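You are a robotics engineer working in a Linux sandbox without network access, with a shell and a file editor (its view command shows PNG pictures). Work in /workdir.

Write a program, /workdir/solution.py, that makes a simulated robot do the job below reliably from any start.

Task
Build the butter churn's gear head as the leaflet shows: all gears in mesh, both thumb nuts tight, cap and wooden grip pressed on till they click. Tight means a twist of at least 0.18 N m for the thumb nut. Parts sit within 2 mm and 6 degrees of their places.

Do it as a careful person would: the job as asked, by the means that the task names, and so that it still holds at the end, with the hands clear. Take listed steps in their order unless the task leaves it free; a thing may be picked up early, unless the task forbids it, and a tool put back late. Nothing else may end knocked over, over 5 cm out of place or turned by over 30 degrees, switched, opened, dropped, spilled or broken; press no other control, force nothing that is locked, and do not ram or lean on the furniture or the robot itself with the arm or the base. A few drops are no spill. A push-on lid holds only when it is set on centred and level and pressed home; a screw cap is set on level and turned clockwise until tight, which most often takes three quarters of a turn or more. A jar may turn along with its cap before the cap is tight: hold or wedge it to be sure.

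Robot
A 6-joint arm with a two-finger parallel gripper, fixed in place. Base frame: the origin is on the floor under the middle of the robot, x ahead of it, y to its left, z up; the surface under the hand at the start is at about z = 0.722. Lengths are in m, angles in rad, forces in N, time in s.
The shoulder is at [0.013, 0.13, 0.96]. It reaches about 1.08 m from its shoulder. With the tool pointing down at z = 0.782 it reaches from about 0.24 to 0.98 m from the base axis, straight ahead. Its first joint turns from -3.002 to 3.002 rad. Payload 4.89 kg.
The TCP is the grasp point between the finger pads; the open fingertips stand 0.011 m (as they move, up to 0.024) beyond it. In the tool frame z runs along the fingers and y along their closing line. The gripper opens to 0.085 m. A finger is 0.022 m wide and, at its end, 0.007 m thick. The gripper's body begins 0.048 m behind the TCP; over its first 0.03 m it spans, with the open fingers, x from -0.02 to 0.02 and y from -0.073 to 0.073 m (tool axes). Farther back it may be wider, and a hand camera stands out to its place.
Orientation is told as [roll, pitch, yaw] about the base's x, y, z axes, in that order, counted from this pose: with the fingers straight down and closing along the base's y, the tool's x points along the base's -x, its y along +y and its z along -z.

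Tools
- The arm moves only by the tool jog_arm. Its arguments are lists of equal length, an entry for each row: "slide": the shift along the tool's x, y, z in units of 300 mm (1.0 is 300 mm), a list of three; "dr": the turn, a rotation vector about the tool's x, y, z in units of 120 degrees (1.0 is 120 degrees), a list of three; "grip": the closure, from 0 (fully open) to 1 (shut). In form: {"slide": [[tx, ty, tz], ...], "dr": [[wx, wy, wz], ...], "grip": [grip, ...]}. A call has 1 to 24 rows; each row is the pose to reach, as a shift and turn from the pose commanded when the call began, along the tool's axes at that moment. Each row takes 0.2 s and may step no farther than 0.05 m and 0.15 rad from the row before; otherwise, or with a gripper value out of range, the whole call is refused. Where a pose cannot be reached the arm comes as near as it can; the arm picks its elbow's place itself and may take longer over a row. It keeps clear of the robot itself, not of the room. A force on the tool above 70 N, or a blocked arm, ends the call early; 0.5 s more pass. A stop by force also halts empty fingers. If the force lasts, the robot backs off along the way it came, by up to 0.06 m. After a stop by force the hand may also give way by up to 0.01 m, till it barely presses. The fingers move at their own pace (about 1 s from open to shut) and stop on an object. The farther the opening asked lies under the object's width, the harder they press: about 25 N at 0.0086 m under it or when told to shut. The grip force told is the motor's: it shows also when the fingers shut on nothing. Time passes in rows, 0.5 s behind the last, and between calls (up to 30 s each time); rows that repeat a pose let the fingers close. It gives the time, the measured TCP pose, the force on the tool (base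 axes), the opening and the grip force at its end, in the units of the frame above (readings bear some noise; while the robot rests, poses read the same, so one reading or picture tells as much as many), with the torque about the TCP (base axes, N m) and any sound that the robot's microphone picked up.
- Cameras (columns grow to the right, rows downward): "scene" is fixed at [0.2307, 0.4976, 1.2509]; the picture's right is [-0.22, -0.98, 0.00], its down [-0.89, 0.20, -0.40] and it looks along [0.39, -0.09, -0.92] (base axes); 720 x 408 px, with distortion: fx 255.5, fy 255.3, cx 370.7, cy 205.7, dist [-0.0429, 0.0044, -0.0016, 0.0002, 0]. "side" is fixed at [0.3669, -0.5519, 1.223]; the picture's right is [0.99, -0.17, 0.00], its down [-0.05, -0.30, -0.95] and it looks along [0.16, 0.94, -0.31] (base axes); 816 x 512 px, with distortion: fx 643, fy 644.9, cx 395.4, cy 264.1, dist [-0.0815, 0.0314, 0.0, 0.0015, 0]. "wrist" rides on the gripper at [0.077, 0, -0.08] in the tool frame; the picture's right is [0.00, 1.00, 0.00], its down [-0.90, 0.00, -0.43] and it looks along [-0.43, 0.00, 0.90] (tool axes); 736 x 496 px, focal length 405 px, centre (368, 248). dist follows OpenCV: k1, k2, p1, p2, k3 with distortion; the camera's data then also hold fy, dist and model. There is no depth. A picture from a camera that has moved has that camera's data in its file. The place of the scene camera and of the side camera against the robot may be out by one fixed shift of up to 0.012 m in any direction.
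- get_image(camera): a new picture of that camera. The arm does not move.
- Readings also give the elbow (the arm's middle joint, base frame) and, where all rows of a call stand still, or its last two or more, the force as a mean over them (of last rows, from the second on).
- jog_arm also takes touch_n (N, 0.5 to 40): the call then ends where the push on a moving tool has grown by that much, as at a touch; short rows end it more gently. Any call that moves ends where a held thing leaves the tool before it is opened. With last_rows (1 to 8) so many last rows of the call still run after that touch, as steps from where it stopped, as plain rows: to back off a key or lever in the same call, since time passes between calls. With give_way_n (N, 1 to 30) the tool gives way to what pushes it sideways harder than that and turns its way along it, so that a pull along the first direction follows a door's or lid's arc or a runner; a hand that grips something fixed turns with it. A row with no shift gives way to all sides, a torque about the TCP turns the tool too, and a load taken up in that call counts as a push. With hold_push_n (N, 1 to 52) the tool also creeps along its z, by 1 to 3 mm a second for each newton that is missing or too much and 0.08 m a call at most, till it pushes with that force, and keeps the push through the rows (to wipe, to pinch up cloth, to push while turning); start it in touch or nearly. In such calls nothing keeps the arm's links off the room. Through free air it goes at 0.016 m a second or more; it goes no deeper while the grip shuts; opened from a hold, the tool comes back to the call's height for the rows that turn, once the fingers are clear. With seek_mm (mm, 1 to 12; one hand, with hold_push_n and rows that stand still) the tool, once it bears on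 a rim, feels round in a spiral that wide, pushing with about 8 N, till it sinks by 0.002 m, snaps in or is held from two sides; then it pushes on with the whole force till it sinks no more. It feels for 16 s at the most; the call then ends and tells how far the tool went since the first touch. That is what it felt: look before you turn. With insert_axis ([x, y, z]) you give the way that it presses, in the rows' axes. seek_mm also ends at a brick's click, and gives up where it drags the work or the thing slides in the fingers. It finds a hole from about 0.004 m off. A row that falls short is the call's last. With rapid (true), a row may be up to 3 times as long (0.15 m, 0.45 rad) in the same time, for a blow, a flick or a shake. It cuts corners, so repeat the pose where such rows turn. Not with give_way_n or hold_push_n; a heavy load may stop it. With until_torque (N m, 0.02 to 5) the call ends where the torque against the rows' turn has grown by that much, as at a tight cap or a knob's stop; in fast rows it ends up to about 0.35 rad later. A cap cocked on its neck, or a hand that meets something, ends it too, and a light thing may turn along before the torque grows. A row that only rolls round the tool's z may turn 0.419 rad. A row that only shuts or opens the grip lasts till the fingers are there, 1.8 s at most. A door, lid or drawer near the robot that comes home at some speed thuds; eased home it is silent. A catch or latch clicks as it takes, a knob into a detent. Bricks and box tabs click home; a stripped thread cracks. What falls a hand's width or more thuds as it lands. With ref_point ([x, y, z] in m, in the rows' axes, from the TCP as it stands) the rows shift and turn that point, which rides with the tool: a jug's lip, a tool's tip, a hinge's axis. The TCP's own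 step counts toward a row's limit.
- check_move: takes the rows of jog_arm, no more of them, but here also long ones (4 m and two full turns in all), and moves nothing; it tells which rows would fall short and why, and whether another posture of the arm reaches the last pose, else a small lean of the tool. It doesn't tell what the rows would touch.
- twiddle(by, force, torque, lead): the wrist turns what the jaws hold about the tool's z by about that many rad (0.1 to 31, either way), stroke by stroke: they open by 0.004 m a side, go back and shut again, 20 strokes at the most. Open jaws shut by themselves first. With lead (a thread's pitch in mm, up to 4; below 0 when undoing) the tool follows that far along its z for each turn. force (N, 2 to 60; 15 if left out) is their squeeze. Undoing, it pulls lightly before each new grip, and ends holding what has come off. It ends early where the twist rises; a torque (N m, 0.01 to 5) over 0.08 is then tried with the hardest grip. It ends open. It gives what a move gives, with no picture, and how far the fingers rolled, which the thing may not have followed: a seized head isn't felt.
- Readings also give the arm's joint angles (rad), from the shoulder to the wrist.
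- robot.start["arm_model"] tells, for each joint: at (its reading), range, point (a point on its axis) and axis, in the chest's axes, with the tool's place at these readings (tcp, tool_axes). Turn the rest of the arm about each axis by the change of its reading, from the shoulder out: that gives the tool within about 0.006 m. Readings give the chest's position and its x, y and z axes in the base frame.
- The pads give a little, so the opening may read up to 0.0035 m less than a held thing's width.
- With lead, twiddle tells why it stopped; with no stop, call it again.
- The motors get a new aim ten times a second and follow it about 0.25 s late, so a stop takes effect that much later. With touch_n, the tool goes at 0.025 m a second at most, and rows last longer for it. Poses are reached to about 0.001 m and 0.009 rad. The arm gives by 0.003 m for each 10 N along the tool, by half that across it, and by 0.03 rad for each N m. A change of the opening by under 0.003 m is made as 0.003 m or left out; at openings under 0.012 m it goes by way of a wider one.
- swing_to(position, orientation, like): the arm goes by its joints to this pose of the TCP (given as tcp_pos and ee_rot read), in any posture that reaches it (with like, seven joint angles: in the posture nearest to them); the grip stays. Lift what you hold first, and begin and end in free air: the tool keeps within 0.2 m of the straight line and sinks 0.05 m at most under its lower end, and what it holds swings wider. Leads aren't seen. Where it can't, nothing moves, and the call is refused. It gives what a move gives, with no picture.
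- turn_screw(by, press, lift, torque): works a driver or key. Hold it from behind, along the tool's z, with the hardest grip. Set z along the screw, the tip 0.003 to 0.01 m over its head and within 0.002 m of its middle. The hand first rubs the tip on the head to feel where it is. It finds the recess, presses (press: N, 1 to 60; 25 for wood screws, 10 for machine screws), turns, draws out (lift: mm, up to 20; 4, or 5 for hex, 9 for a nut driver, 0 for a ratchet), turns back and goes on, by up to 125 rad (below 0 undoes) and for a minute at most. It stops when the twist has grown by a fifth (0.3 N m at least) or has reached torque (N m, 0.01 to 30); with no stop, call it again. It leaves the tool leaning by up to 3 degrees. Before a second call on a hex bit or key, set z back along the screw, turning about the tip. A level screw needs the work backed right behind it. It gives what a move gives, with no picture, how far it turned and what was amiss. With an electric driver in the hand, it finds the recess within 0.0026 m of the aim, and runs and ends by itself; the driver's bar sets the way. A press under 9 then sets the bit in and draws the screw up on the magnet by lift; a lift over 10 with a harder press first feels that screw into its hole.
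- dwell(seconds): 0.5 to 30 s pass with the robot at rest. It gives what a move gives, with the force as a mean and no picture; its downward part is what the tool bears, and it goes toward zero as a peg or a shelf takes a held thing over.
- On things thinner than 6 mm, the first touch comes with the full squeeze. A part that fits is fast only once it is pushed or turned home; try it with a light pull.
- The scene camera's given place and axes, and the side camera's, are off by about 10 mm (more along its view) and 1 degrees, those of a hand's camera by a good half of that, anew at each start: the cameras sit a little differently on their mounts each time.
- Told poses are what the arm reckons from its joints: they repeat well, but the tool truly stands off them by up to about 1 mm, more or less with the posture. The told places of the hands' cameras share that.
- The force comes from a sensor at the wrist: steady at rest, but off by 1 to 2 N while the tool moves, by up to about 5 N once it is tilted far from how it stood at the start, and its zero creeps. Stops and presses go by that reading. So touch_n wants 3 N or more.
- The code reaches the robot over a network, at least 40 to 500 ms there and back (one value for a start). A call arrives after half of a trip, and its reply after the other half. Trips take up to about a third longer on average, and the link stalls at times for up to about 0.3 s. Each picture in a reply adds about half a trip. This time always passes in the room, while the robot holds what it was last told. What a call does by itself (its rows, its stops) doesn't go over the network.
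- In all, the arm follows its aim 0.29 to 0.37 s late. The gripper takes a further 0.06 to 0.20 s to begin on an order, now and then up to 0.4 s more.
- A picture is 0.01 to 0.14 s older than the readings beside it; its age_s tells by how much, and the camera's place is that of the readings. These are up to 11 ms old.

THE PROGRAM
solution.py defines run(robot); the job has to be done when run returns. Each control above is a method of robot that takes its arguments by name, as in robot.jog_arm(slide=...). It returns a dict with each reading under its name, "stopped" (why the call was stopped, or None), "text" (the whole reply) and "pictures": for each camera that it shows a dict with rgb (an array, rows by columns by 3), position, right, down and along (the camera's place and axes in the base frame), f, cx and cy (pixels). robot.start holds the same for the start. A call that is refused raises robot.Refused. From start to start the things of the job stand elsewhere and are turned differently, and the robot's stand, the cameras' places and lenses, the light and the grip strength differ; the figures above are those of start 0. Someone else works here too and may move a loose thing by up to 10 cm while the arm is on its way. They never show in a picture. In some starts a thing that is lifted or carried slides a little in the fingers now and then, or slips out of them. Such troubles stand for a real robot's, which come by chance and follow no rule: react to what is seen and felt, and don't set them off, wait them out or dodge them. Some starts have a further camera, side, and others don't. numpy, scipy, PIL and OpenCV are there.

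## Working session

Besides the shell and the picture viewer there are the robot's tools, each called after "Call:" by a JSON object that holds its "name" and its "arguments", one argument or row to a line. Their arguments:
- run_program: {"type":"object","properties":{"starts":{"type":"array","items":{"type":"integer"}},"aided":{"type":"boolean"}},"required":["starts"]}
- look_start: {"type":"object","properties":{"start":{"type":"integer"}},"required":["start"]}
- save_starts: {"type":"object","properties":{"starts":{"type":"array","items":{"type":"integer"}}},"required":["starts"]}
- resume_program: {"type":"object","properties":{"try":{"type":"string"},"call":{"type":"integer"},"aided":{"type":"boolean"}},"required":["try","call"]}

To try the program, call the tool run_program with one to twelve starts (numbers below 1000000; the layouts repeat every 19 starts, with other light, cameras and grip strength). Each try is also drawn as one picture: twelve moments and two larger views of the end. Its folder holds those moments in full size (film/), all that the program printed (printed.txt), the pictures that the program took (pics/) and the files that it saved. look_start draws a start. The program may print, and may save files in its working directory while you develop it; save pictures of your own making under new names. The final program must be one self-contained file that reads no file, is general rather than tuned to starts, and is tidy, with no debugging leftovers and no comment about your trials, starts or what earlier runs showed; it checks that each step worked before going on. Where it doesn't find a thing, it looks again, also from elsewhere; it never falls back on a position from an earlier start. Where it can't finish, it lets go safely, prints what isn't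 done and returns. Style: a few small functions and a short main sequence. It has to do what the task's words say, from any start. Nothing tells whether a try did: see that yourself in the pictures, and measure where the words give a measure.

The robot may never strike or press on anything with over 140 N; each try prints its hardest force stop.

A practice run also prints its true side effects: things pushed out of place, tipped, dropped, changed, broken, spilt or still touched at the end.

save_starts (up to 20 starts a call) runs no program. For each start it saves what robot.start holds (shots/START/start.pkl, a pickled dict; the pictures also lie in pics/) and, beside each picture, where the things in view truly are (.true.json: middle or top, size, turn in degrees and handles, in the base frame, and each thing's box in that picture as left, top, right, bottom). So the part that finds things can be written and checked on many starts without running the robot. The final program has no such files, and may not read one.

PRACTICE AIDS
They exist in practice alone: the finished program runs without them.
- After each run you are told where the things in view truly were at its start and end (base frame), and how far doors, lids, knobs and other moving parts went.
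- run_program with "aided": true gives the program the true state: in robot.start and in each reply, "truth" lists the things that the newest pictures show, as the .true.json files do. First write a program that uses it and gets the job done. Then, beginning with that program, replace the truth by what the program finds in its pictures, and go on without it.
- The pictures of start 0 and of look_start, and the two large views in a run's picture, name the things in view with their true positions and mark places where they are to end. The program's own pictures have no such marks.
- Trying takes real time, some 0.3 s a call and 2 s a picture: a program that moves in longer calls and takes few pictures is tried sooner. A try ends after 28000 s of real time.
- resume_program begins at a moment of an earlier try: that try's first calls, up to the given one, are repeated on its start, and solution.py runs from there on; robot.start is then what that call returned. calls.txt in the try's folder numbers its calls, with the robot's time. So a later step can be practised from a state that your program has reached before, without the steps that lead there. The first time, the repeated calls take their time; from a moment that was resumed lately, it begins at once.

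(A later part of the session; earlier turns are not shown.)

```bash
cd /workdir && cat src/a_geometry.py src/b_shapes.py src/c_vision.py
```

```text
"""Assembles the butter churn's gear head with the hand camera and the wrist's force sensor.

Lengths are in mm and angles in rad. A pose is a 4 x 4 matrix. A part's origin is the middle of
its underside, with z along its bore; the case's x runs along its pins, towards the pinions.
"""
import re
from collections import Counter
from contextlib import suppress
from dataclasses import dataclass
from functools import cache, cached_property
from itertools import cycle, product

import cv2
import numpy as np
from scipy.linalg import block_diag
from scipy.optimize import least_squares
from scipy.spatial.distance import cdist
from scipy.spatial.transform import Rotation

X, Y, Z = np.eye(3)
TABLE = 722.0
BORE = 4.12                                         # the radius of a bore at its chamfer
WIDE_OPEN, EMPTY = 85.3, 5                          # openings of the gripper
FULL_STRETCH = 811
TIGHT = 0.25                                        # N m
LEVEL = np.array([1, 1, 1e-3, 1e-5, 1e-5, 0.004])   # doubt in the pose of a thing that stands level
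DOWN = np.diag([-1.0, 1.0, -1.0])


class Trouble(Exception):
    """A step went wrong in a way that a fresh look and another try may mend."""


# ---------------------------------------------------------------- poses

def unit(v):
    return v / (np.linalg.norm(v, axis=-1, keepdims=True) + 1e-12)


def turn(rotvec):
    return Rotation.from_rotvec(rotvec).as_matrix()


def frame(place=(0, 0, 0), axes=np.eye(3)):
    pose = np.eye(4)
    pose[:3, :3], pose[:3, 3] = axes, place
    return pose


def spin(angle, axis=Z):
    return frame(axes=turn(axis * angle))


def inv(pose):
    return frame(-pose[:3, :3].T @ pose[:3, 3], pose[:3, :3].T)


def apply(pose, points):
    return points @ pose[:3, :3].T + pose[:3, 3]


def nudge(pose, step):
    """The pose after a shift and a turn (six numbers) along its own axes."""
    return pose @ frame(step[:3], turn(step[3:]))


def between(first, second):
    """The step that nudges the first pose into the second."""
    step = inv(first) @ second
    return np.r_[step[:3, 3], Rotation.from_matrix(step[:3, :3]).as_rotvec()]


def swing(start, end):
    """The rotation vector of the shortest turn from one direction to another."""
    axis = np.cross(start, end)
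    return unit(axis) * np.arctan2(np.linalg.norm(axis), start @ end)


def angle_between(a, b):
    return np.arccos(np.clip(unit(a) @ unit(b), -1, 1))


def heading_of(point):
    return np.arctan2(point[1], point[0])


def wrap(angle, period=2 * np.pi):
    return (angle + period / 2) % period - period / 2


def span(reach, step):
    return np.arange(-round(reach / step), round(reach / step) + 1) * step


def circle(count):
    return np.arange(count) * 2 * np.pi / count


def grid(*axes):
    return np.stack(np.meshgrid(*axes, indexing="ij"), -1).reshape(-1, len(axes))


# ---------------------------------------------------------------- shapes

class Shape:
    """A body of cones and boxes that stand along z, with the edges that a camera can see."""

    def __init__(self, pitch=2.0):
        self.pitch, self.cones, self.boxes, self.flanks = pitch, [], [], []
        self.points = self.tangents = self.skin = np.zeros((0, 3))

    def spread(self, length, least=2):
        count = max(least, round(length / self.pitch))
        return (np.arange(count) + 0.5) / count

    def edge(self, points, tangents):
        self.points = np.vstack([self.points, points])
        self.tangents = np.vstack([self.tangents, np.broadcast_to(tangents, points.shape)])
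        return self

    def line(self, a, b):
        way = np.subtract(b, a)
        return self.edge(a + np.outer(self.spread(np.linalg.norm(way)), way), unit(way))

    def ring(self, z, r, x=0.0):
        a = 2 * np.pi * self.spread(2 * np.pi * r, 14)
        return self.edge(np.c_[x + r * np.cos(a), r * np.sin(a), z + 0 * a],
                         np.c_[-np.sin(a), np.cos(a), 0 * a])

    def square(self, z, half):
        corners = [(half, half, z), (-half, half, z), (-half, -half, z), (half, -half, z)]
        for k in range(4):
            self.line(corners[k - 1], corners[k])
        return self

    def gear(self, teeth):
        """Adds a wheel with pointed teeth."""
        root, tip = 1.25 * teeth - 3.1, 1.25 * teeth + 2.4
        for angle, side, z in grid(circle(teeth), (-1, 1), (1.5, 6.5)):
            self.line(*apply(spin(angle), np.array([(root + 0.4, 2.2 * side, z), (tip, 0.9 * side, z)])))
        return self.block((0, root), (8, root)).block((2, tip + 0.2), (6, tip + 0.2)).ring(8, root).ring(0, root).ring(0, BORE)

    def lathe(self, *profile, x=0.0, rings=True, flanks=True):
        """Adds a turned body, given as pairs of height and radius."""
        for (z0, r0), (z1, r1) in zip(profile, profile[1:]):
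            self.cones.append((x, z0, r0, z1, r1))
            if flanks:
                self.flanks.append(self.cones[-1])
            k, a = grid(np.linspace(0, 1, int((z1 - z0) / 5) + 2), circle(int(1.5 * r0) + 4)).T
            r = r0 + (r1 - r0) * k
            self.skin = np.vstack([self.skin, np.c_[x + r * np.cos(a), r * np.sin(a), z0 + (z1 - z0) * k]])
        for z, r in profile if rings else ():
            self.ring(z, r, x)
        return self

    def block(self, *profile, x=0.0):
        """Adds a turned body that has no clear outline."""
        return self.lathe(*profile, x=x, rings=False, flanks=False)

    def box(self, low, high, edges=True):
        low, high = np.minimum(low, high), np.maximum(low, high)
        self.boxes.append(((low + high) / 2, (high - low) / 2))
        cells = grid(*(np.linspace(a, b, int((b - a) / 8) + 2) for a, b in zip(low, high)))
        self.skin = np.vstack([self.skin, cells[((cells == low) | (cells == high)).any(1)]])
        for corner in grid(*zip(low, high)) if edges else ():
            for k in np.flatnonzero(corner == low):
                self.line(corner, np.where(np.arange(3) == k, high, corner))
        return self

    @cached_property
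    def corners(self):
        return np.vstack([middle + half * grid(*[(-1, 1)] * 3) for middle, half in self.boxes])

    def outline(self, eye):
        """Points and tangents of the edges and of the round flanks as seen from the eye."""
        points, tangents = [self.points], [self.tangents]
        for x, z0, r0, z1, r1 in self.flanks:
            slope, k = (r1 - r0) / (z1 - z0), self.spread(z1 - z0, 1)
            cosine = (r0 + slope * (eye[2] - z0)) / max(np.hypot(eye[0] - x, eye[1]), 1e-6)
            for side in (-1, 1) if abs(cosine) < 1 else ():
                a, r = np.arctan2(eye[1], eye[0] - x) + side * np.arccos(cosine), r0 + (r1 - r0) * k
                points.append(np.c_[x + r * np.cos(a), r * np.sin(a), z0 + (z1 - z0) * k])
                tangents.append(np.tile(unit(np.r_[slope * np.cos(a), slope * np.sin(a), 1]), (len(k), 1)))
        return np.vstack(points), np.vstack(tangents)

    def distance(self, points):
        """Roughly how far each point is from the body; below zero inside it."""
        x, y, z = np.moveaxis(points.astype(np.float32), -1, 0)
        gap = np.full(x.shape, 1e3, np.float32)
        for cx, z0, r0, z1, r1 in self.cones:
            radial = np.hypot(x - cx, y) - r0 - (r1 - r0) * np.clip((z - z0) / (z1 - z0), 0, 1)
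            gap = np.minimum(gap, np.maximum(radial, np.maximum(z0 - z, z - z1)))
        for (cx, cy, cz), (hx, hy, hz) in self.boxes:
            gap = np.minimum(gap, np.maximum(np.maximum(abs(x - cx) - hx, abs(y - cy) - hy), abs(z - cz) - hz))
        return gap

    def hides(self, points, eye, margin=-0.02):
        """Which of the points the body hides from the eye."""
        middle, reach = (self.skin.min(0) + self.skin.max(0)) / 2, np.linalg.norm(np.ptp(self.skin, axis=0)) / 2
        way = unit(eye - points)
        steps = np.maximum(((middle - points) * way).sum(1) - reach, 0)[:, None] + np.r_[0.6, 1.5, 3:min(2 * reach, 200):2.5]
        return (self.distance(points[:, None] + way[:, None] * steps[..., None]) < margin).any(1)


class Group(Shape):
    """Several things taken as one body."""

    def __init__(self, things):
        self.members = [(thing.kind.shape, thing.pose, inv(thing.pose)) for thing in things]
        self.boxes = things[0].kind.shape.boxes
        self.points = np.vstack([apply(pose, shape.points) for shape, pose, _ in self.members])
        self.skin = np.vstack([apply(pose, shape.skin) for shape, pose, _ in self.members])

    def outline(self, eye):
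        outlines = [(pose, *shape.outline(apply(back, eye))) for shape, pose, back in self.members]
        return (np.vstack([apply(pose, points) for pose, points, _ in outlines]),
                np.vstack([tangents @ pose[:3, :3].T for pose, _, tangents in outlines]))

    def distance(self, points):
        return np.min([shape.distance(apply(back, points)) for shape, _, back in self.members], axis=0)


def finger_length(opening):
    """How far the fingertips stand beyond the TCP."""
    return np.sqrt(57.15 ** 2 - (opening / 2 - 5) ** 2) - 32.1


@cache
def hand_shape(opening, play=0):
    """The gripper with its camera, in the tool's frame; each finger may move outwards by the play."""
    hand, tip, inner, y = Shape(), finger_length(opening), opening / 2, opening / 2 + play
    for s in (-1, 1):
        hand.box((-11, s * inner, tip - 38), (11, s * (y + 7), tip), False)
        hand.box((-8, s * inner, tip - 45), (8, s * (y + 14), tip - 6), False)
        hand.box((-14, s * inner, -48), (14, s * (y + 18), tip - 34), False)
        hand.box((-14, s * inner, -48), (14, s * min(y + 36, 73), tip - 44), False)
    hand.box((-20, -73, -80), (20, 73, -48), False)
    hand.box((-58, -25, -108), (104, 25, -68), False)
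    return hand.block((-240, 42), (-78, 42))


def pad_shape(opening):
    """The light side faces of the finger pads, which the camera always sees."""
    pads, tip = Shape(), finger_length(opening)
    for s in (-1, 1):
        inner, outer = s * (opening / 2 + 1.75), s * (opening / 2 + 6.85)
        corners = [(11, inner, tip - 36.9), (11, inner, tip - 2.3), (11, outer, tip - 2.3), (11, outer, tip - 36.9)]
        for k in range(4):
            pads.line(corners[k - 1], corners[k])
    return pads.box((0, 0, 0), (1, 1, 1), False)


PLATE = 21.0
STUD_A, AXLE, PIN_3, PIN_4, PIN_5, STUD_B = -104.9, -52.9, -2.5, 40.3, 70.6, 104.9
PIN_TOPS = {STUD_A: 71.5, AXLE: 99.2, PIN_3: 51.5, PIN_4: 51.5, PIN_5: 51.5, STUD_B: 71.5}
CRANK_ARM = 82.0
GRIP_ON_CRANK = frame((CRANK_ARM, 0, 11.7))


def case_shape():
    case = Shape().box((-125, -52, 0), (125, 52, PLATE), False)
    for x, top in PIN_TOPS.items():
        case.lathe((PLATE, 3), (top - 1, 3), x=x).block((top - 1, 3), (top, 2), x=x)
    return case


def board_shape():
    """The work board with its pegs and the two blocks that the bridge lies on."""
    board = Shape(6).box((-470, -260, 0), (470, 260, 9))
    for x in (223, 353):
        board.box((x - 6, -83, 9), (x + 6, -37, 21), False)
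    for x, y in (-232, -72), (187, -132), (242, -132), (302, -132), (362, -132):
        board.box((x - 3, y - 3, 9), (x + 3, y + 3, 19), False)
    board.skin = np.vstack([board.points, board.skin[board.skin[:, 2] > 9]])
    return board


def tube(radius, height):
    return Shape().lathe((0, radius), (height, radius)).ring(height, BORE).ring(0, BORE)


@dataclass(eq=False)
class Kind:
    name: str
    shape: Shape
    width: float = 0      # across the place where it is gripped
    band: tuple = ()      # the heights between which the pads may bear
    colour: tuple = ()    # as View.colours tells it
    ways: int = 0         # in how many turns it can be gripped; 0 for any
    teeth: int = 0

    @cached_property
    def size(self):
        return np.ptp(self.shape.skin, axis=0)

    @cached_property
    def middle(self):
        return self.shape.skin.min(0) + self.size / 2


BOARD = Kind("work board", board_shape())
LEAFLET = Kind("leaflet", Shape().box((-213, 0, 0), (213, 8, 302), False))
LEAFLET_ON_BOARD = frame((0, 64, 9)) @ spin(-0.47, X)
BRIDGE_ON_BOARD = frame((290, -60, 21))
CASE = Kind("gear case", case_shape())
BUSH = Kind("wide bush", tube(11, 11), 22, (0, 11), (-0.2, -0.65, 0.6))
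COLLAR = Kind("collar", tube(8, 14), 16, (0, 14), (0.45, -0.03, 0.03))
PILLAR = Kind("pillar", tube(9, 32), 18, (0, 32), (-1.35, 0.07, 0.03))
PINION = Kind("pinion", Shape().gear(12).lathe((8, 9), (17, 9)).ring(17, BORE), 18, (8, 17), (-0.2, 0.03, 0.05), teeth=12)
DOUBLE = Kind("double gear", Shape().gear(22).block((8, 17.4), (22, 17.4)).lathe((22, 10), (31, 10)).ring(31, BORE),
              20, (22, 31), (-0.9, 0.4, 1.15), teeth=22)
DRIVE = Kind("drive gear", Shape().gear(28).lathe((8, 11.3), (44.5, 11.3)).box((-7.3, -7.3, 44.5), (7.3, 7.3, 57))
             .square(57, 3.7), 14.6, (44, 57), (-0.75, 1.3, 0.2), 4, 28)
SQUARE = Kind("drive gear's square", Shape(1).box((-7.3, -7.3, 44.5), (7.3, 7.3, 57)).square(57, 3.7))
BRIDGE = Kind("bridge", Shape(3).box((-119, -19, 0), (119, 19, 6)).ring(6, 3.5, STUD_A).ring(6, 3.5, STUD_B)
              .ring(6, 12.1, AXLE), 38, (0, 6), (0.25, 0.03, 0.05), 2)
NUT = Kind("thumb nut", Shape().lathe((0, 6.7), (5, 6.7)).lathe((5, 13.5), (14, 13.5)).ring(14, BORE).ring(0, BORE),
           27, (5, 14), (-0.7, 0.32, 1.03))
CRANK = Kind("crank", Shape().lathe((0, 16), (12, 16)).square(12, 7.8).box((12, -8.5, 0), (74, 8.5, 10.5))
             .lathe((0, 11.7), (11.7, 11.7), x=CRANK_ARM).lathe((11.7, 4), (35, 4), x=CRANK_ARM),
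             17, (0, 10.5), (-0.85, 0.07, 0.04), 2)
CAP = Kind("axle cap", Shape().lathe((0, 11), (12.5, 11)).lathe((12.5, 11), (17, 5), rings=False).ring(0, BORE),
           22, (0, 12.5), (0.15, 0.08, 0.95))
GRIP = Kind("wooden grip", Shape().lathe((0, 11), (24, 10.9), (35.3, 13.4), (46, 13.3), (52, 6.8), rings=False)
            .ring(0, 11).ring(0, 4.4).ring(46, 13.3).ring(52, 6.8), 26.8, (35.5, 45.5), (-0.25, 0.39, 0.6))
GLINT_OF_BRASS = (0.2, 0, 0.38)
TUBES = BUSH, COLLAR, PILLAR
KIT = [DRIVE, DOUBLE, CRANK, GRIP, BUSH, CAP, NUT, NUT, COLLAR, COLLAR, BRIDGE, PINION, PINION, PILLAR, PILLAR]


@dataclass(eq=False)
class Thing:
    kind: Kind
    pose: np.ndarray
    held: bool = False    # then the pose counts from the tool

    def pose_at(self, tool):
        return tool @ self.pose if self.held else self.pose

    @property
    def middle(self):
        return apply(self.pose, self.kind.middle)

    def moved(self, change):
        return Thing(self.kind, change @ self.pose)

    def overlaps(self, other):
        return other.kind.shape.distance(apply(inv(other.pose), self.middle[None])).min() < 3

    @property
    def tilt(self):
        return angle_between(self.pose[:3, 2], Z)
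# ---------------------------------------------------------------- pictures

class Camera:
    """The hand camera: its lens and its pose in the tool's frame."""

    def __init__(self, picture, tool):
        left, _, right = np.linalg.svd(np.c_[picture["right"], picture["down"], picture["along"]])
        self.pose = self.told = inv(tool) @ frame(1000 * np.array(picture["position"]), left @ right)
        self.focal, self.centre = picture["f"], np.array([picture["cx"], picture["cy"]])

    def pixels(self, points):
        return points[..., :2] / np.maximum(points[..., 2:], 1) * self.focal + self.centre


class View:
    """A picture from the hand camera, prepared for finding edges."""

    def __init__(self, rgb, camera, tool, opening):
        self.rgb, self.camera, self.tool, self.opening = rgb, camera, tool, opening
        r, g, b = np.moveaxis(rgb.astype(np.float32), 2, 0)
        self.tones = cv2.GaussianBlur(np.dstack([(r + g + b) / 3, 0.8 * (r - g), 0.4 * (r + g) - 0.8 * b]), (0, 0), 0.7)
        gx, gy = (cv2.Sobel(self.tones, -1, k, 1 - k, scale=1 / 8) for k in (1, 0))
        xx, yy, xy = (gx * gx).sum(2), (gy * gy).sum(2), (gx * gy).sum(2)
        weight = 1 / (xx + yy + (0.03 * (self.tones[..., 0] + 30)) ** 2)
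        self.grain = cv2.GaussianBlur(np.dstack([(xx - yy) * weight, 2 * xy * weight]), (0, 0), 0.6)
        self.energy = (xx + yy) * weight
        self.covered = np.pad(np.zeros(np.subtract(r.shape, 6), np.uint8), 3, constant_values=1)
        for corners in hand_shape(round(opening)).corners.reshape(-1, 8, 3)[:9]:
            self.covered |= self.mask(apply(tool, corners))
        self.ignored, self.grey = self.covered, np.full(3, 128.0)

    @property
    def pose(self):
        return self.tool @ self.camera.pose

    def mask(self, corners):
        """The pixels that a convex body takes up."""
        seen, mask = apply(inv(self.pose), corners), np.zeros(self.rgb.shape[:2], np.uint8)
        if (seen[:, 2] > 20).any():
            hull = cv2.convexHull(self.camera.pixels(seen[seen[:, 2] > 20]).round().astype(np.int32))
            cv2.polylines(cv2.fillConvexPoly(mask, hull, 1), [hull], True, 1, 3)
        return mask

    def ignore(self, thing):
        """Keeps the thing's pixels out of searches for other things."""
        self.ignored = self.ignored | self.mask(apply(thing.pose_at(self.tool), thing.kind.shape.skin))
        return self

    def project(self, points):
        return self.camera.pixels(apply(inv(self.pose), points))

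    def shows(self, pixels):
        return self.sample(self.covered, pixels.reshape(1, -1, 2))[0] == 0

    @cached_property
    def colours(self):
        """Logarithms of lightness, of red over green and of green over blue, all zero for the view's grey."""
        logs = np.log((self.rgb + 4.0) / (self.grey + 4))
        return (logs @ np.array([[1 / 3, 1, 0], [1 / 3, -1, 1], [1 / 3, 0, -1]])).astype(np.float32)

    def warmth(self):
        """High on wood, near zero on grey and low on the blue case."""
        return self.colours[..., 1:].sum(2)

    def busyness(self):
        """High where edges of all directions meet, as on teeth and holes."""
        blurred = cv2.GaussianBlur(np.dstack([self.energy, self.grain]), (0, 0), 6)
        return blurred[..., 0] - np.hypot(blurred[..., 1], blurred[..., 2])

    def sample(self, image, pixels):
        return cv2.remap(image, pixels.astype(np.float32), None, cv2.INTER_LINEAR, borderMode=cv2.BORDER_REPLICATE)

    def edges(self, thing, others=()):
        """The thing's edge points that this view shows, with their pixels and normals."""
        pose, shape = thing.pose_at(self.tool), thing.kind.shape
        to_camera = inv(self.pose) @ pose
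        eye = inv(to_camera)[:3, 3]
        points, tangents = shape.outline(eye)
        seen = apply(to_camera, points)
        pixels = self.camera.pixels(seen)
        way = self.camera.pixels(seen + 0.05 * tangents @ to_camera[:3, :3].T) - pixels
        keep = np.linalg.norm(way, axis=1) * seen[:, 2] > 0.0125 * self.camera.focal
        keep = np.flatnonzero(keep & (self.shows(pixels) | (thing.kind.name == "pads")))
        keep = keep[~shape.hides(points[keep], eye)]
        for other in others:
            to_other = inv(other.pose_at(self.tool)) @ pose
            keep = keep[~other.kind.shape.hides(apply(to_other, points[keep]), apply(to_other, eye), 0.5)]
        return points[keep], pixels[keep], unit(way[keep, ::-1] * (-1, 1))

    def nearest_edge(self, pixels, normals, reach):
        """Offset along each normal of the likeliest edge in the picture, and its strength."""
        steps = span(np.ceil(reach) + 1.5, 0.5)
        line = pixels[:, None] + normals[:, None] * steps[:, None]
        tones = sum(self.sample(self.tones, line + k * normals[:, None, ::-1] * (1, -1)) for k in (-1.2, 0, 1.2)) / 3
        slope = np.linalg.norm(tones[:, 2:] - tones[:, :-2], axis=2)
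        before, here, after = slope[:, :-2], slope[:, 1:-1], slope[:, 2:]
        strength = here / (here + 0.05 * (tones[:, 2:-2, 0] + 30)) * ((here >= before) & (here > after))
        best = np.arange(len(pixels)), np.argmax(strength * np.exp(-0.5 * (steps[2:-2] / reach) ** 2), axis=1)
        fine = (before - after)[best] / ((before - 2 * here + after)[best] - 1e-6)
        return steps[2:-2][best[1]] + 0.25 * np.clip(fine, -1, 1), strength[best]

    def pulls(self, thing, reach, others):
        """For each edge point: how it moves with the thing and with the camera, its offset and strength."""
        points, pixels, normals = self.edges(thing, others)
        if not len(points):
            return np.zeros((0, 14))
        to_camera = inv(self.pose) @ thing.pose_at(self.tool)
        seen = apply(to_camera, points)
        rate = np.c_[normals, -(normals * seen[:, :2]).sum(1) / seen[:, 2]] * self.camera.focal / seen[:, 2:]
        own = rate @ to_camera[:3, :3]
        return np.column_stack([own, np.cross(points, own), -rate, -np.cross(seen, rate),
                                *self.nearest_edge(pixels, normals, reach)])


def level_grid(centre, reach, step, height):
    axis = span(reach, step)
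    return (grid(axis, axis, [height]) + (*centre[:2], 0)).reshape(len(axis), -1, 3)


def top_view(views, images, points):
    """The mean of the views' images at the given points; zero where no view shows them."""
    total = count = 0
    for view, image in zip(views, images):
        pixels = view.project(points)
        shown = view.sample(view.ignored, pixels) == 0
        total, count = total + view.sample(image, pixels).T * shown.T, count + shown.T
    return (total / np.maximum(count, 1)).T.astype(np.float32)


def rectangles(plan, points, half, yaws=span(np.pi / 2, 0.025)):
    """Yields the rectangles within which the plan is higher than round them, with that contrast, best first."""
    step = points[0, 1, 1] - points[0, 0, 1]
    cells, best, best_yaw = span(np.hypot(*half) + 5 * step, step), np.full(plan.shape, -1.0), np.zeros(plan.shape)
    for yaw in yaws:
        gap = (abs(grid(cells, cells) @ turn(Z * yaw)[:2, :2]) - half).max(1).reshape(len(cells), -1)
        inside, outside = abs(gap + 2.5 * step) <= 2.5 * step, abs(gap - 2.5 * step) < 2.5 * step
        score = cv2.filter2D(plan, -1, inside / inside.sum() - outside / outside.sum(), borderType=cv2.BORDER_CONSTANT)
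        best_yaw[score > best], best = yaw, np.maximum(best, score)
    while True:
        peak = np.unravel_index(best.argmax(), best.shape)
        yield best[peak], frame(points[peak], turn(Z * best_yaw[peak]))
        best[np.linalg.norm(points - points[peak], axis=2) < max(16, 0.3 * half[0])] = -1


def support(thing, views, shifts=np.zeros((1, 3)), others=()):
    """How well the pictures' edges back the thing's outline after each shift (in its parent's axes)."""
    total, count = np.zeros(len(shifts)), 0
    for view in views:
        points, _, normals = view.edges(thing, others)
        if not len(points):
            continue
        doubled = (normals @ (1, 1j)) ** 2
        rarity = 1 / (3.2 + 4 * (doubled * doubled.mean().conj()).real + (doubled ** 2 * (doubled ** 2).mean().conj()).real)
        doubled *= rarity / rarity.mean()    # all directions count alike, so that one long edge proves little
        to_camera, count = inv(view.camera.pose if thing.held else view.pose), count + len(points)
        for k in range(0, len(shifts), 2000):
            seen = apply(to_camera @ thing.pose, points) + (shifts[k:k + 2000] @ to_camera[:3, :3].T)[:, None]
            grain = view.sample(view.grain, view.camera.pixels(seen.astype(np.float32)))
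            total[k:k + 2000] += grain[..., 0] @ doubled.real + grain[..., 1] @ doubled.imag
    return total / max(count, 30, 0.1 * len(views) * len(thing.kind.shape.points))


def refine(things, views, doubts, reaches=(4, 3, 2, 1.5, 1.5), others=(), camera_doubt=None, priors=None):
    """Moves the things, and with camera_doubt the camera too, till their outlines lie on the pictures' edges."""
    camera, priors = views[0].camera, priors or [thing.pose for thing in things]
    stiffness = np.concatenate([*doubts, camera_doubt or [1e-6] * 6]) ** -2.0
    for reach in reaches:
        pulls = [np.vstack([view.pulls(thing, reach, others) for view in views]) for thing in things]
        table = np.vstack(pulls)
        rates = np.c_[block_diag(*(p[:, :6] for p in pulls)), table[:, 6:12]]
        drift = [between(prior, thing.pose) for prior, thing in zip(priors, things)]
        drift = np.concatenate([*drift, between(camera.told, camera.pose) * bool(camera_doubt)])
        step = np.zeros(len(drift))
        for _ in range(4):
            weight = (table[:, 13] / (1 + ((table[:, 12] - rates @ step) / (0.3 * reach)) ** 2)) ** 2
            step = np.linalg.solve(rates.T @ (rates * weight[:, None]) + np.diag(stiffness),
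                                   rates.T @ (weight * table[:, 12]) - stiffness * drift)
        for thing, part in zip(things, step.reshape(-1, 6)):
            thing.pose = nudge(thing.pose, part)
        if camera_doubt:
            camera.pose = nudge(camera.pose, step[-6:])


def slide(thing, views, shifts, turns=(np.eye(4),), others=()):
    """Moves the thing to the best backed of the given shifts and turns, and returns that support."""
    trials = [Thing(thing.kind, thing.pose @ change, thing.held) for change in turns]
    scores = np.array([support(trial, views, shifts, others) for trial in trials])
    best_turn, best_shift = np.unravel_index(scores.argmax(), scores.shape)
    thing.pose = frame(shifts[best_shift]) @ trials[best_turn].pose
    return scores.max()
```

```bash
cd /workdir && cat src/d_arm.py src/e_bench.py
```

```text
# ---------------------------------------------------------------- the arm

def tool_axes(yaw, pitch=0.0):
    """Fingers down and turned by yaw; a pitch below zero swings them away from the camera."""
    return turn(Z * yaw) @ turn(Y * pitch) @ DOWN


def lean_and_yaw(pose):
    lean = swing(-Z, pose[:3, 2])
    level = turn(-lean) @ pose[:3, :3] @ DOWN
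    return lean, np.arctan2(level[1, 0], level[0, 0])


def posture(pose):
    """The arm's stretch, its last joint's angle and the middles of its wrist joints for a tool pose."""
    shoulder = np.array([60, 0, 960])
    wrist = pose[:3, 3] - 241.8 * pose[:3, 2] - shoulder
    heading = np.arctan2(wrist[1], wrist[0]) - np.arcsin(133.9 / max(np.hypot(*wrist[:2]), 134))
    across = np.array([-np.sin(heading), np.cos(heading), 0])
    back = unit(np.cross(across, pose[:3, 2]))
    forearm = wrist + 99.7 * back - 133.9 * across
    joints = shoulder + np.array([wrist, wrist + 99.7 * back, forearm])
    return np.linalg.norm(forearm), np.arctan2(-back @ pose[:3, 1], back @ pose[:3, 0]), joints


def reachable(pose):
    stretch, roll, _ = posture(pose)
    return 250 < stretch <= FULL_STRETCH and abs(roll) < 2.95


def raised(tool, height):
    """The tool's pose lifted to that height, and drawn in as far as the arm's reach demands."""
    tool = frame(Z * (height - tool[2, 3])) @ tool
    while posture(tool)[0] > FULL_STRETCH and np.hypot(*tool[:2, 3]) > 400:
        tool = frame(-5 * unit(tool[:3, 3] * (1, 1, 0))) @ tool
    return tool


def backed(tool, distance):
    return tool @ frame(-distance * Z)


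class Arm:
    """Moves the tool to poses in the base frame and takes pictures."""

    def __init__(self, robot):
        self.robot, self.closure, self.latched = robot, 0.0, False
        self.read(robot.start)
        self.aim = self.pose
        self.camera = Camera(robot.start["pictures"]["wrist"], self.pose)

    def read(self, reply):
        self.reply, self.opening = reply, 1000 * reply["gripper_width"]
        self.pose = frame(1000 * np.array(reply["tcp_pos"]), Rotation.from_euler("xyz", reply["ee_rot"]).as_matrix() @ DOWN)
        for sound in re.findall("snap|click|pop", str(reply.get("heard"))):
            self.latched = sound != "pop"

    def aim_here(self):
        """Takes up the measured pose as the aim, but for a slight turn that is only the arm's give."""
        give = np.linalg.norm(between(self.aim, self.pose)[3:]) < 0.015 and "measured" not in (self.reply["stopped"] or "")
        self.aim = frame(self.pose[:3, 3], (self.aim if give else self.pose)[:3, :3])

    def follow(self, path, **options):
        """Runs through the poses; returns False if the move ended early."""
        for rows in (path[first:first + 24] for first in range(0, len(path), 24)):
            steps = np.array([between(self.aim, pose) for pose in rows])
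            self.read(self.robot.jog_arm(slide=(steps[:, :3] / 300).tolist(), dr=(steps[:, 3:] / np.radians(120)).tolist(),
                                         grip=[self.closure] * len(steps), **options))
            self.aim, miss = rows[-1], np.linalg.norm(between(rows[-1], self.pose)[:3])
            if self.reply["stopped"] or miss > 1.2:
                self.aim_here()
            if self.reply["stopped"] or miss > 6:
                return False
        return True

    def path(self, start, goal, step=40.0):
        """Poses along a straight line, turning the way round that the last joint allows."""
        (lean, yaw), (end_lean, end_yaw) = lean_and_yaw(start), lean_and_yaw(goal)
        roll = posture(start)[1] - posture(goal)[1]
        change, way = roll + wrap(end_yaw - yaw - roll), goal[:3, 3] - start[:3, 3]
        count = int(max(np.linalg.norm(way) / step, (abs(change) + np.linalg.norm(end_lean - lean)) / 0.14)) + 1
        return [frame(start[:3, 3] + k * way, turn(lean + k * (end_lean - lean)) @ tool_axes(yaw + k * change))
                for k in np.arange(1, count + 1) / count]

    def move(self, *goals, step=40.0, **options):
        legs = [self.path(a, b, step) for a, b in zip((self.aim, *goals), goals)]
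        return self.follow(sum(legs, []) + [goals[-1]], **options)

    def go(self, *goals, **options):
        """A move that should meet nothing; a near miss of the last goal is made up for."""
        if not self.move(*goals, **options):
            raise Trouble(f"the arm stopped on its way ({self.reply['stopped'] or 'out of reach'})")
        if self.aim is not goals[-1]:
            self.move(goals[-1])

    def rise(self, height):
        self.move(raised(self.aim, max(height, self.aim[2, 3])), step=20)

    def set_opening(self, opening):
        self.closure = float(np.clip(1 - opening / WIDE_OPEN, 0, 1))
        self.follow([self.aim] * 2)

    def look(self):
        reply = self.robot.get_image(camera="wrist")
        return View(reply["pictures"]["wrist"]["rgb"], self.camera, self.pose, self.opening)

    def viewpoint(self, target, yaw, pitch, distance):
        """The tool pose that has the target straight before the camera."""
        axes = tool_axes(yaw, pitch)
        return frame(target - axes @ apply(self.camera.pose, Z * distance), axes)


# ---------------------------------------------------------------- the bench

class Bench:
    """What is known of the board, the case and the loose parts, and safe ways of moving among them."""

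    def __init__(self, arm):
        self.arm, self.board, self.case, self.grey = arm, None, None, np.full(3, 128.0)
        self.parts, self.fitted = [], {}    # the fitted parts by their steps; their poses count from the case
        self.held = None
        self.detours = cycle((0, 0.5, -0.5))
        self.detour = next(self.detours)    # turns the viewpoints, so that a second look is from elsewhere

    def rebuild(self):
        """Makes the fitted parts a part of the case's shape."""
        for (step, grip), crank in product(self.fitted.items(), self.fitted.values()):
            if step.kind is GRIP and step.fastened and crank.kind is CRANK:
                grip.pose = crank.pose @ GRIP_ON_CRANK
        self.case.kind = Kind(CASE.name, Group([Thing(CASE, np.eye(4)), *self.fitted.values()]))

    def note_seated(self, step):
        """Puts the step's part exactly on its seat, so that errors of measuring do not add up."""
        seat, part = step.seat(self), self.fitted[step]
        if step.kind is not CRANK:
            part.pose = seat @ spin(between(seat, part.pose)[5])
        self.rebuild()

    def all_parts(self):
        return self.parts + [part.moved(self.case.pose) for part in self.fitted.values()]

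    def missing(self):
        """The kinds of the parts whose whereabouts are not known."""
        return list((Counter(KIT) - Counter(part.kind for part in self.all_parts())).elements())

    @property
    def leaflet(self):
        return Thing(LEAFLET, self.board.pose @ LEAFLET_ON_BOARD)

    def floor(self, points):
        """The height of the table, the board or the case under each point."""
        height = np.full(points.shape[:-1], TABLE)
        for thing in filter(None, (self.board, self.case)):
            local = apply(inv(thing.pose), points)
            for middle, half in thing.kind.shape.boxes:
                over = (abs(local[..., :2] - middle[:2]) < half[:2]).all(-1)
                height = np.maximum(height, over * (points[..., 2] - local[..., 2] + middle[2] + half[2]))
        return height

    def settle(self, thing):
        """Lowers or lifts the thing till it rests on the floor."""
        skin = apply(thing.pose, thing.kind.shape.skin)
        thing.pose = frame(Z * (self.floor(skin) - skin[:, 2]).max()) @ thing.pose
        return thing

    def buries(self, thing):
        """Whether the thing would lie well inside the table, the board or the case."""
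        skin = apply(thing.pose, thing.kind.shape.skin)
        gaps = [body.kind.shape.distance(apply(inv(body.pose), skin)) for body in (self.board, self.case)]
        return np.min([*gaps, skin[:, 2] - TABLE]) < -3

    def scene(self, without=None, near=None):
        """Everything that the hand must keep clear of."""
        parts = [part for part in self.all_parts()
                 if not (without and part.kind is without.kind and part.overlaps(without))
                 and (near is None or np.linalg.norm(part.middle - near) < 120 + part.kind.size[0] / 2)]
        return Group([self.board, self.leaflet, *([Thing(CASE, self.case.pose)] if self.case else []), *parts])

    def room(self, tools, scene):
        """The clearance of the hand as it is now, with what it holds, at each of these poses."""
        room = clearances(tools, hand_shape(round(self.arm.opening)), scene)
        for k, tool in enumerate(tools if self.held else ()):
            room[k] = min(room[k], self.held.kind.shape.distance(apply(inv(tool @ self.held.pose), scene.skin)).min())
        return room

    def travel(self, goal):
        """Goes to the goal by the lowest way that is clear, and well above anything loose."""
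        start, scene = self.arm.aim, self.scene()
        low, at_ends = max(start[2, 3], goal[2, 3]), self.room([start, goal], scene)
        if np.linalg.norm((goal - start)[:2, 3]) > 50:
            hanging = start[2, 3] - apply(start @ self.held.pose, self.held.kind.shape.skin)[:, 2].min() if self.held else 70
            low = max(low, TABLE + 78 + max(26, hanging))
        for height in np.arange(low, max(low, 1080) + 1, 25):
            stops = [start, raised(start, height), raised(goal, height), goal]
            path = np.array(sum((self.arm.path(a, b, 15) for a, b in zip(stops, stops[1:])), []))
            margins = at_ends - 1.5 + 0.15 * cdist(path[:, :2, 3], [start[:2, 3], goal[:2, 3]])
            if (self.room(path, scene) >= np.minimum(margins.min(1), 14)).all():
                return self.arm.go(*stops[1:])
        raise Trouble("there is no clear way")

    def prepare(self, view):
        """Hides the leaflet's drawings from searches and takes the board's colour as the view's grey."""
        pixels = view.ignore(self.leaflet).project(apply(self.board.pose, grid(span(460, 8), span(250, 8), [9])))[None]
        colours = view.sample(view.rgb, pixels)[view.sample(view.ignored, pixels) == 0]
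        if len(colours) > 40:
            self.grey = np.median(colours[np.ptp(colours, axis=1) < 0.35 * colours.max(1) + 1], axis=0)
        view.grey = self.grey
        return view.ignore(self.held) if self.held else view

    def look(self):
        return self.prepare(self.arm.look())

    def look_at(self, target, distance, yaw=0.0, pitch=0.0, aside=0.0):
        """Looks at the target from about that distance; at yaw zero the camera is on the robot's side."""
        heading, scene = heading_of(target) + self.detour, self.scene()
        options = grid(span(1.5, 0.3), span(0.6, 0.15), np.arange(0, 200, 40))
        for more_yaw, more_pitch, farther in sorted(options, key=lambda option: abs(option) @ (1, 2.1, 0.01)):
            tool = self.arm.viewpoint(target, heading + yaw + more_yaw, pitch + more_pitch, distance + farther) @ frame(aside * Y)
            if tool[2, 3] > TABLE + 95 and self.room([tool], scene)[0] > 18:
                self.travel(tool)
                return self.look()
        raise Trouble("there is no place to look from")


def clearances(tools, hand, scene):
    """How far the hand and the wrist stay from the scene at each pose; below zero out of reach."""
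    corners = np.array([apply(tool, hand.corners) for tool in tools])
    room = np.minimum(scene.distance(corners), corners[..., 2] - TABLE).min(1)
    for k in np.flatnonzero(room > 0):
        if not reachable(tools[k]):
            room[k] = -1
            continue
        local, joints = apply(inv(tools[k]), scene.skin), posture(tools[k])[2]
        near = local[(local[:, 2] < 50) & (abs(local[:, :2]) < 130).all(1)]
        wrist = min(joints[:, 2].min() - TABLE - 20, cdist(joints, scene.skin).min()) - 62
        room[k] = min(room[k], wrist, hand.distance(near).min(initial=25))
    return room


def overlook(arm, heading):
    arm.move(raised(arm.aim, 1130), spin(np.clip(heading, -1.8, 1.8)) @ frame((540, 0, 1130), tool_axes(0, -0.15)))
    return arm.look()


def find_grey(views):
    points = level_grid((0, 0), 1500, 6, TABLE + 5)
    plan = top_view(views, [np.clip((0.55 - view.warmth()) / 0.3, -0.5, 0.5) for view in views], points)
    return next(rectangles(plan, points, (470, 260)))


def find_board(bench):
    """Looks round from high up for the grey board on the wooden table."""
    start, views = heading_of(bench.arm.pose[:3, 3]), []
    bench.arm.set_opening(WIDE_OPEN)
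    for change in (0, -0.8, 0.8, -1.6, 1.6):
        views.append(overlook(bench.arm, start + change))
        fit, pose = find_grey(views)
        if fit > 0.15:
            views += [overlook(bench.arm, heading_of(pose[:3, 3]) + side) for side in (0.4, 0, -0.4)]
            fit, pose = find_grey(views)
        if fit > 0.42:
            bench.board = Thing(BOARD, frame(-5 * Z) @ pose @ spin(np.pi * (pose[:2, 1] @ pose[:2, 3] < 0)))
            refine([bench.board], views, [LEVEL * 8], (8, 5, 3, 2))
            return [bench.prepare(view) for view in views]
    raise Trouble("the work board is not in sight")


def find_blue(views, centre, reach, step):
    """The case's pose from its blue plate alone; its two ends are not told apart."""
    points = level_grid(centre, reach, step, TABLE + 9 + PLATE)
    plan = top_view(views, [np.clip((-0.1 - view.warmth()) / 0.2, 0, 1) for view in views], points)
    fit, pose = next(rectangles(plan, points, (125, 52)))
    if fit < 0.25:
        raise Trouble("the case is not in sight")
    return frame(-PLATE * Z) @ pose


def match_each(case, views, turns):
    """Copies of the case, each matched to one view alone, and their mean support."""
    copies = [Thing(case.kind, case.pose) for _ in views]
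    scores = [slide(copy, [view], grid(span(12, 0.75), span(12, 0.75), [0]), turns) for copy, view in zip(copies, views)]
    for copy, view in zip(copies, views):
        refine([copy], [view], [[2, 2, 2, 0.02, 0.02, 0.02]], (2, 1.5))
    return np.mean(scores), copies


def reconcile(case, copies, pads, views):
    """Moves the case and the camera so that they agree with what each single view showed."""
    camera, marks = views[0].camera, np.array([(x, 0, z) for x, top in PIN_TOPS.items() for z in (PLATE, top)])
    camera_pose, case_pose, pad_marks = camera.pose, case.pose, pads.kind.shape.points[::8]

    def pixels(poses, pad_pose):
        return np.vstack([views[0].project(apply(views[0].tool @ pad_pose, pad_marks)),
                          *(view.project(apply(pose, marks)) for pose, view in zip(poses, views))])

    def misfit(step):
        camera.pose, case.pose = nudge(camera_pose, step[:6]), nudge(case_pose, step[6:])
        return np.r_[(pixels([case.pose] * len(views), np.eye(4)) - seen).ravel(), 30 * step[3:6]]

    seen = pixels([copy.pose for copy in copies], pads.pose)
    misfit(least_squares(misfit, np.zeros(12), loss="soft_l1", x_scale=[1, 1, 1, 0.01, 0.01, 0.01] * 2).x)
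    pads.pose = np.eye(4)


def calibrate(case, views):
    """Finds the camera's true place on the hand, and the case, from the finger pads and the case's pins."""
    camera, pads = views[0].camera, Thing(Kind("pads", pad_shape(views[0].opening)), np.eye(4), True)
    sight = unit(11 * X + 5 * Z - camera.pose[:3, 3])
    slide(pads, views[::2], grid(span(14, 0.6), span(14, 0.6), span(24, 3)) @ [Y, np.cross(Y, sight), sight])
    refine([pads], views, [[3] * 3 + [1e-4] * 3])
    camera.pose, pads.pose = inv(pads.pose) @ camera.pose, np.eye(4)
    plate, turns = find_blue(views, case.middle, 180, 2), [spin(yaw) for yaw in span(0.03, 0.015)]
    ends = [match_each(Thing(CASE, plate @ spin(end)), views, turns) for end in (0, np.pi)]
    copies = max(ends, key=lambda end: end[0])[1]
    case.pose = copies[0].pose
    reconcile(case, copies, pads, views)
    refine([case, pads], views, [[5, 5, 5, 0.02, 0.02, 0.03], [0.4] * 3 + [0.002] * 3], (3, 2, 2, 1.5, 1.5),
           camera_doubt=[6, 6, 6, 0.01, 0.01, 0.01])
    return np.median([support(case, [view]) for view in views])


def find_case(bench, views):
    """Finds the case and walks round it, till the camera is calibrated on it."""
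    stations = np.array([(-2.0, 0.2, 240, 30), (-1.1, -0.25, 300, -30), (-0.2, 0.25, 220, 0),
                         (0.7, -0.3, 300, 40), (1.6, 0.1, 250, -40), (2.3, 0.25, 330, 0)])
    for _ in range(3):
        bench.case = Thing(CASE, find_blue(views, bench.board.middle, 600, 4))
        bench.arm.set_opening(60)
        close = [bench.look_at(apply(bench.case.pose, np.array([x, 0, 45])), distance, yaw, pitch)
                 for yaw, pitch, distance, x in stations]
        if calibrate(bench.case, close) > 0.4:
            return
        bench.arm.camera.pose, bench.detour = bench.arm.camera.told, next(bench.detours)
        views = [bench.prepare(overlook(bench.arm, heading_of(bench.board.middle) + side)) for side in (0.3, -0.3)]
    raise Trouble("the case's pins cannot be made out")


def search_case(case, guesses, views, others):
    """Of the case as it is and the best matches near the guessed poses, the one that the views back best."""
    trials = [Thing(case.kind, pose) for pose in guesses]
    for trial in trials:
        slide(trial, views, grid(span(12, 1), span(12, 1), span(2, 2)), [spin(yaw) for yaw in span(0.06, 0.015)], others)
        refine([trial], views, [[2, 2, 2, 0.01, 0.01, 0.02]], (2, 1.5, 1.5), others)
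    return max([case, *trials], key=lambda trial: support(trial, views, others=others)[0] + 0.03 * (trial is case))


def refind_case(bench):
    """Looks from high up for the case, which may have been moved."""
    others = [bench.held] if bench.held else []
    views = two_views(bench, bench.case.middle, 400, aside=170 * len(others))
    plate = find_blue(views, bench.case.middle, 260, 2)
    plate = plate @ spin(np.pi * (plate[:3, 0] @ bench.case.pose[:3, 0] < 0))
    bench.case = search_case(bench.case, [bench.case.pose, plate], views, others)


def measure_case(bench, views, others):
    """Follows the case, which creeps as it is worked on. Returns False if too little of it is in sight."""
    seen = Thing(bench.case.kind, bench.case.pose)
    if sum(len(view.edges(seen, others)[0]) for view in views) < max(110, 0.06 * len(seen.kind.shape.points)):
        return False
    refine([seen], views, [[1, 1, 0.5, 0.003, 0.003, 0.005]], (3, 2, 1.5, 1.5), others)
    if support(seen, views, others=others) < 0.4:
        seen = search_case(seen, [bench.case.pose], views, others)
    if support(seen, views, others=others) < 0.22:
        raise Trouble("the case is not where it was")
    bench.case = seen
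    return True


def survey(bench):
    """Pictures of the whole front of the board, where the parts lie."""
    bench.arm.set_opening(WIDE_OPEN)
    spots = [(x, -255, 9) for x in span(450, 150)] + [(-x, -50, 9) for x in span(400, 200)]
    views = [bench.look_at(spot, 310, 0, -0.1) for spot in apply(bench.board.pose, np.array(spots) - 120 * bench.detour * Y)]
    slide(bench.board, views, grid(span(16, 1), span(16, 1), [0]), [spin(angle) for angle in span(0.02, 0.005)])
    refine([bench.board], views, [LEVEL * 2], (2, 1.5))
    return views


def two_views(bench, point, distance=200, pitch=-0.2, aside=0.0):
    """Pictures of the point from the left and from the right."""
    side = np.sign(wrap(lean_and_yaw(bench.arm.aim)[1] - heading_of(point))) or 1
    return [bench.look_at(point, distance, 0.8 * way, pitch, aside * way) for way in (side, -side)]
```

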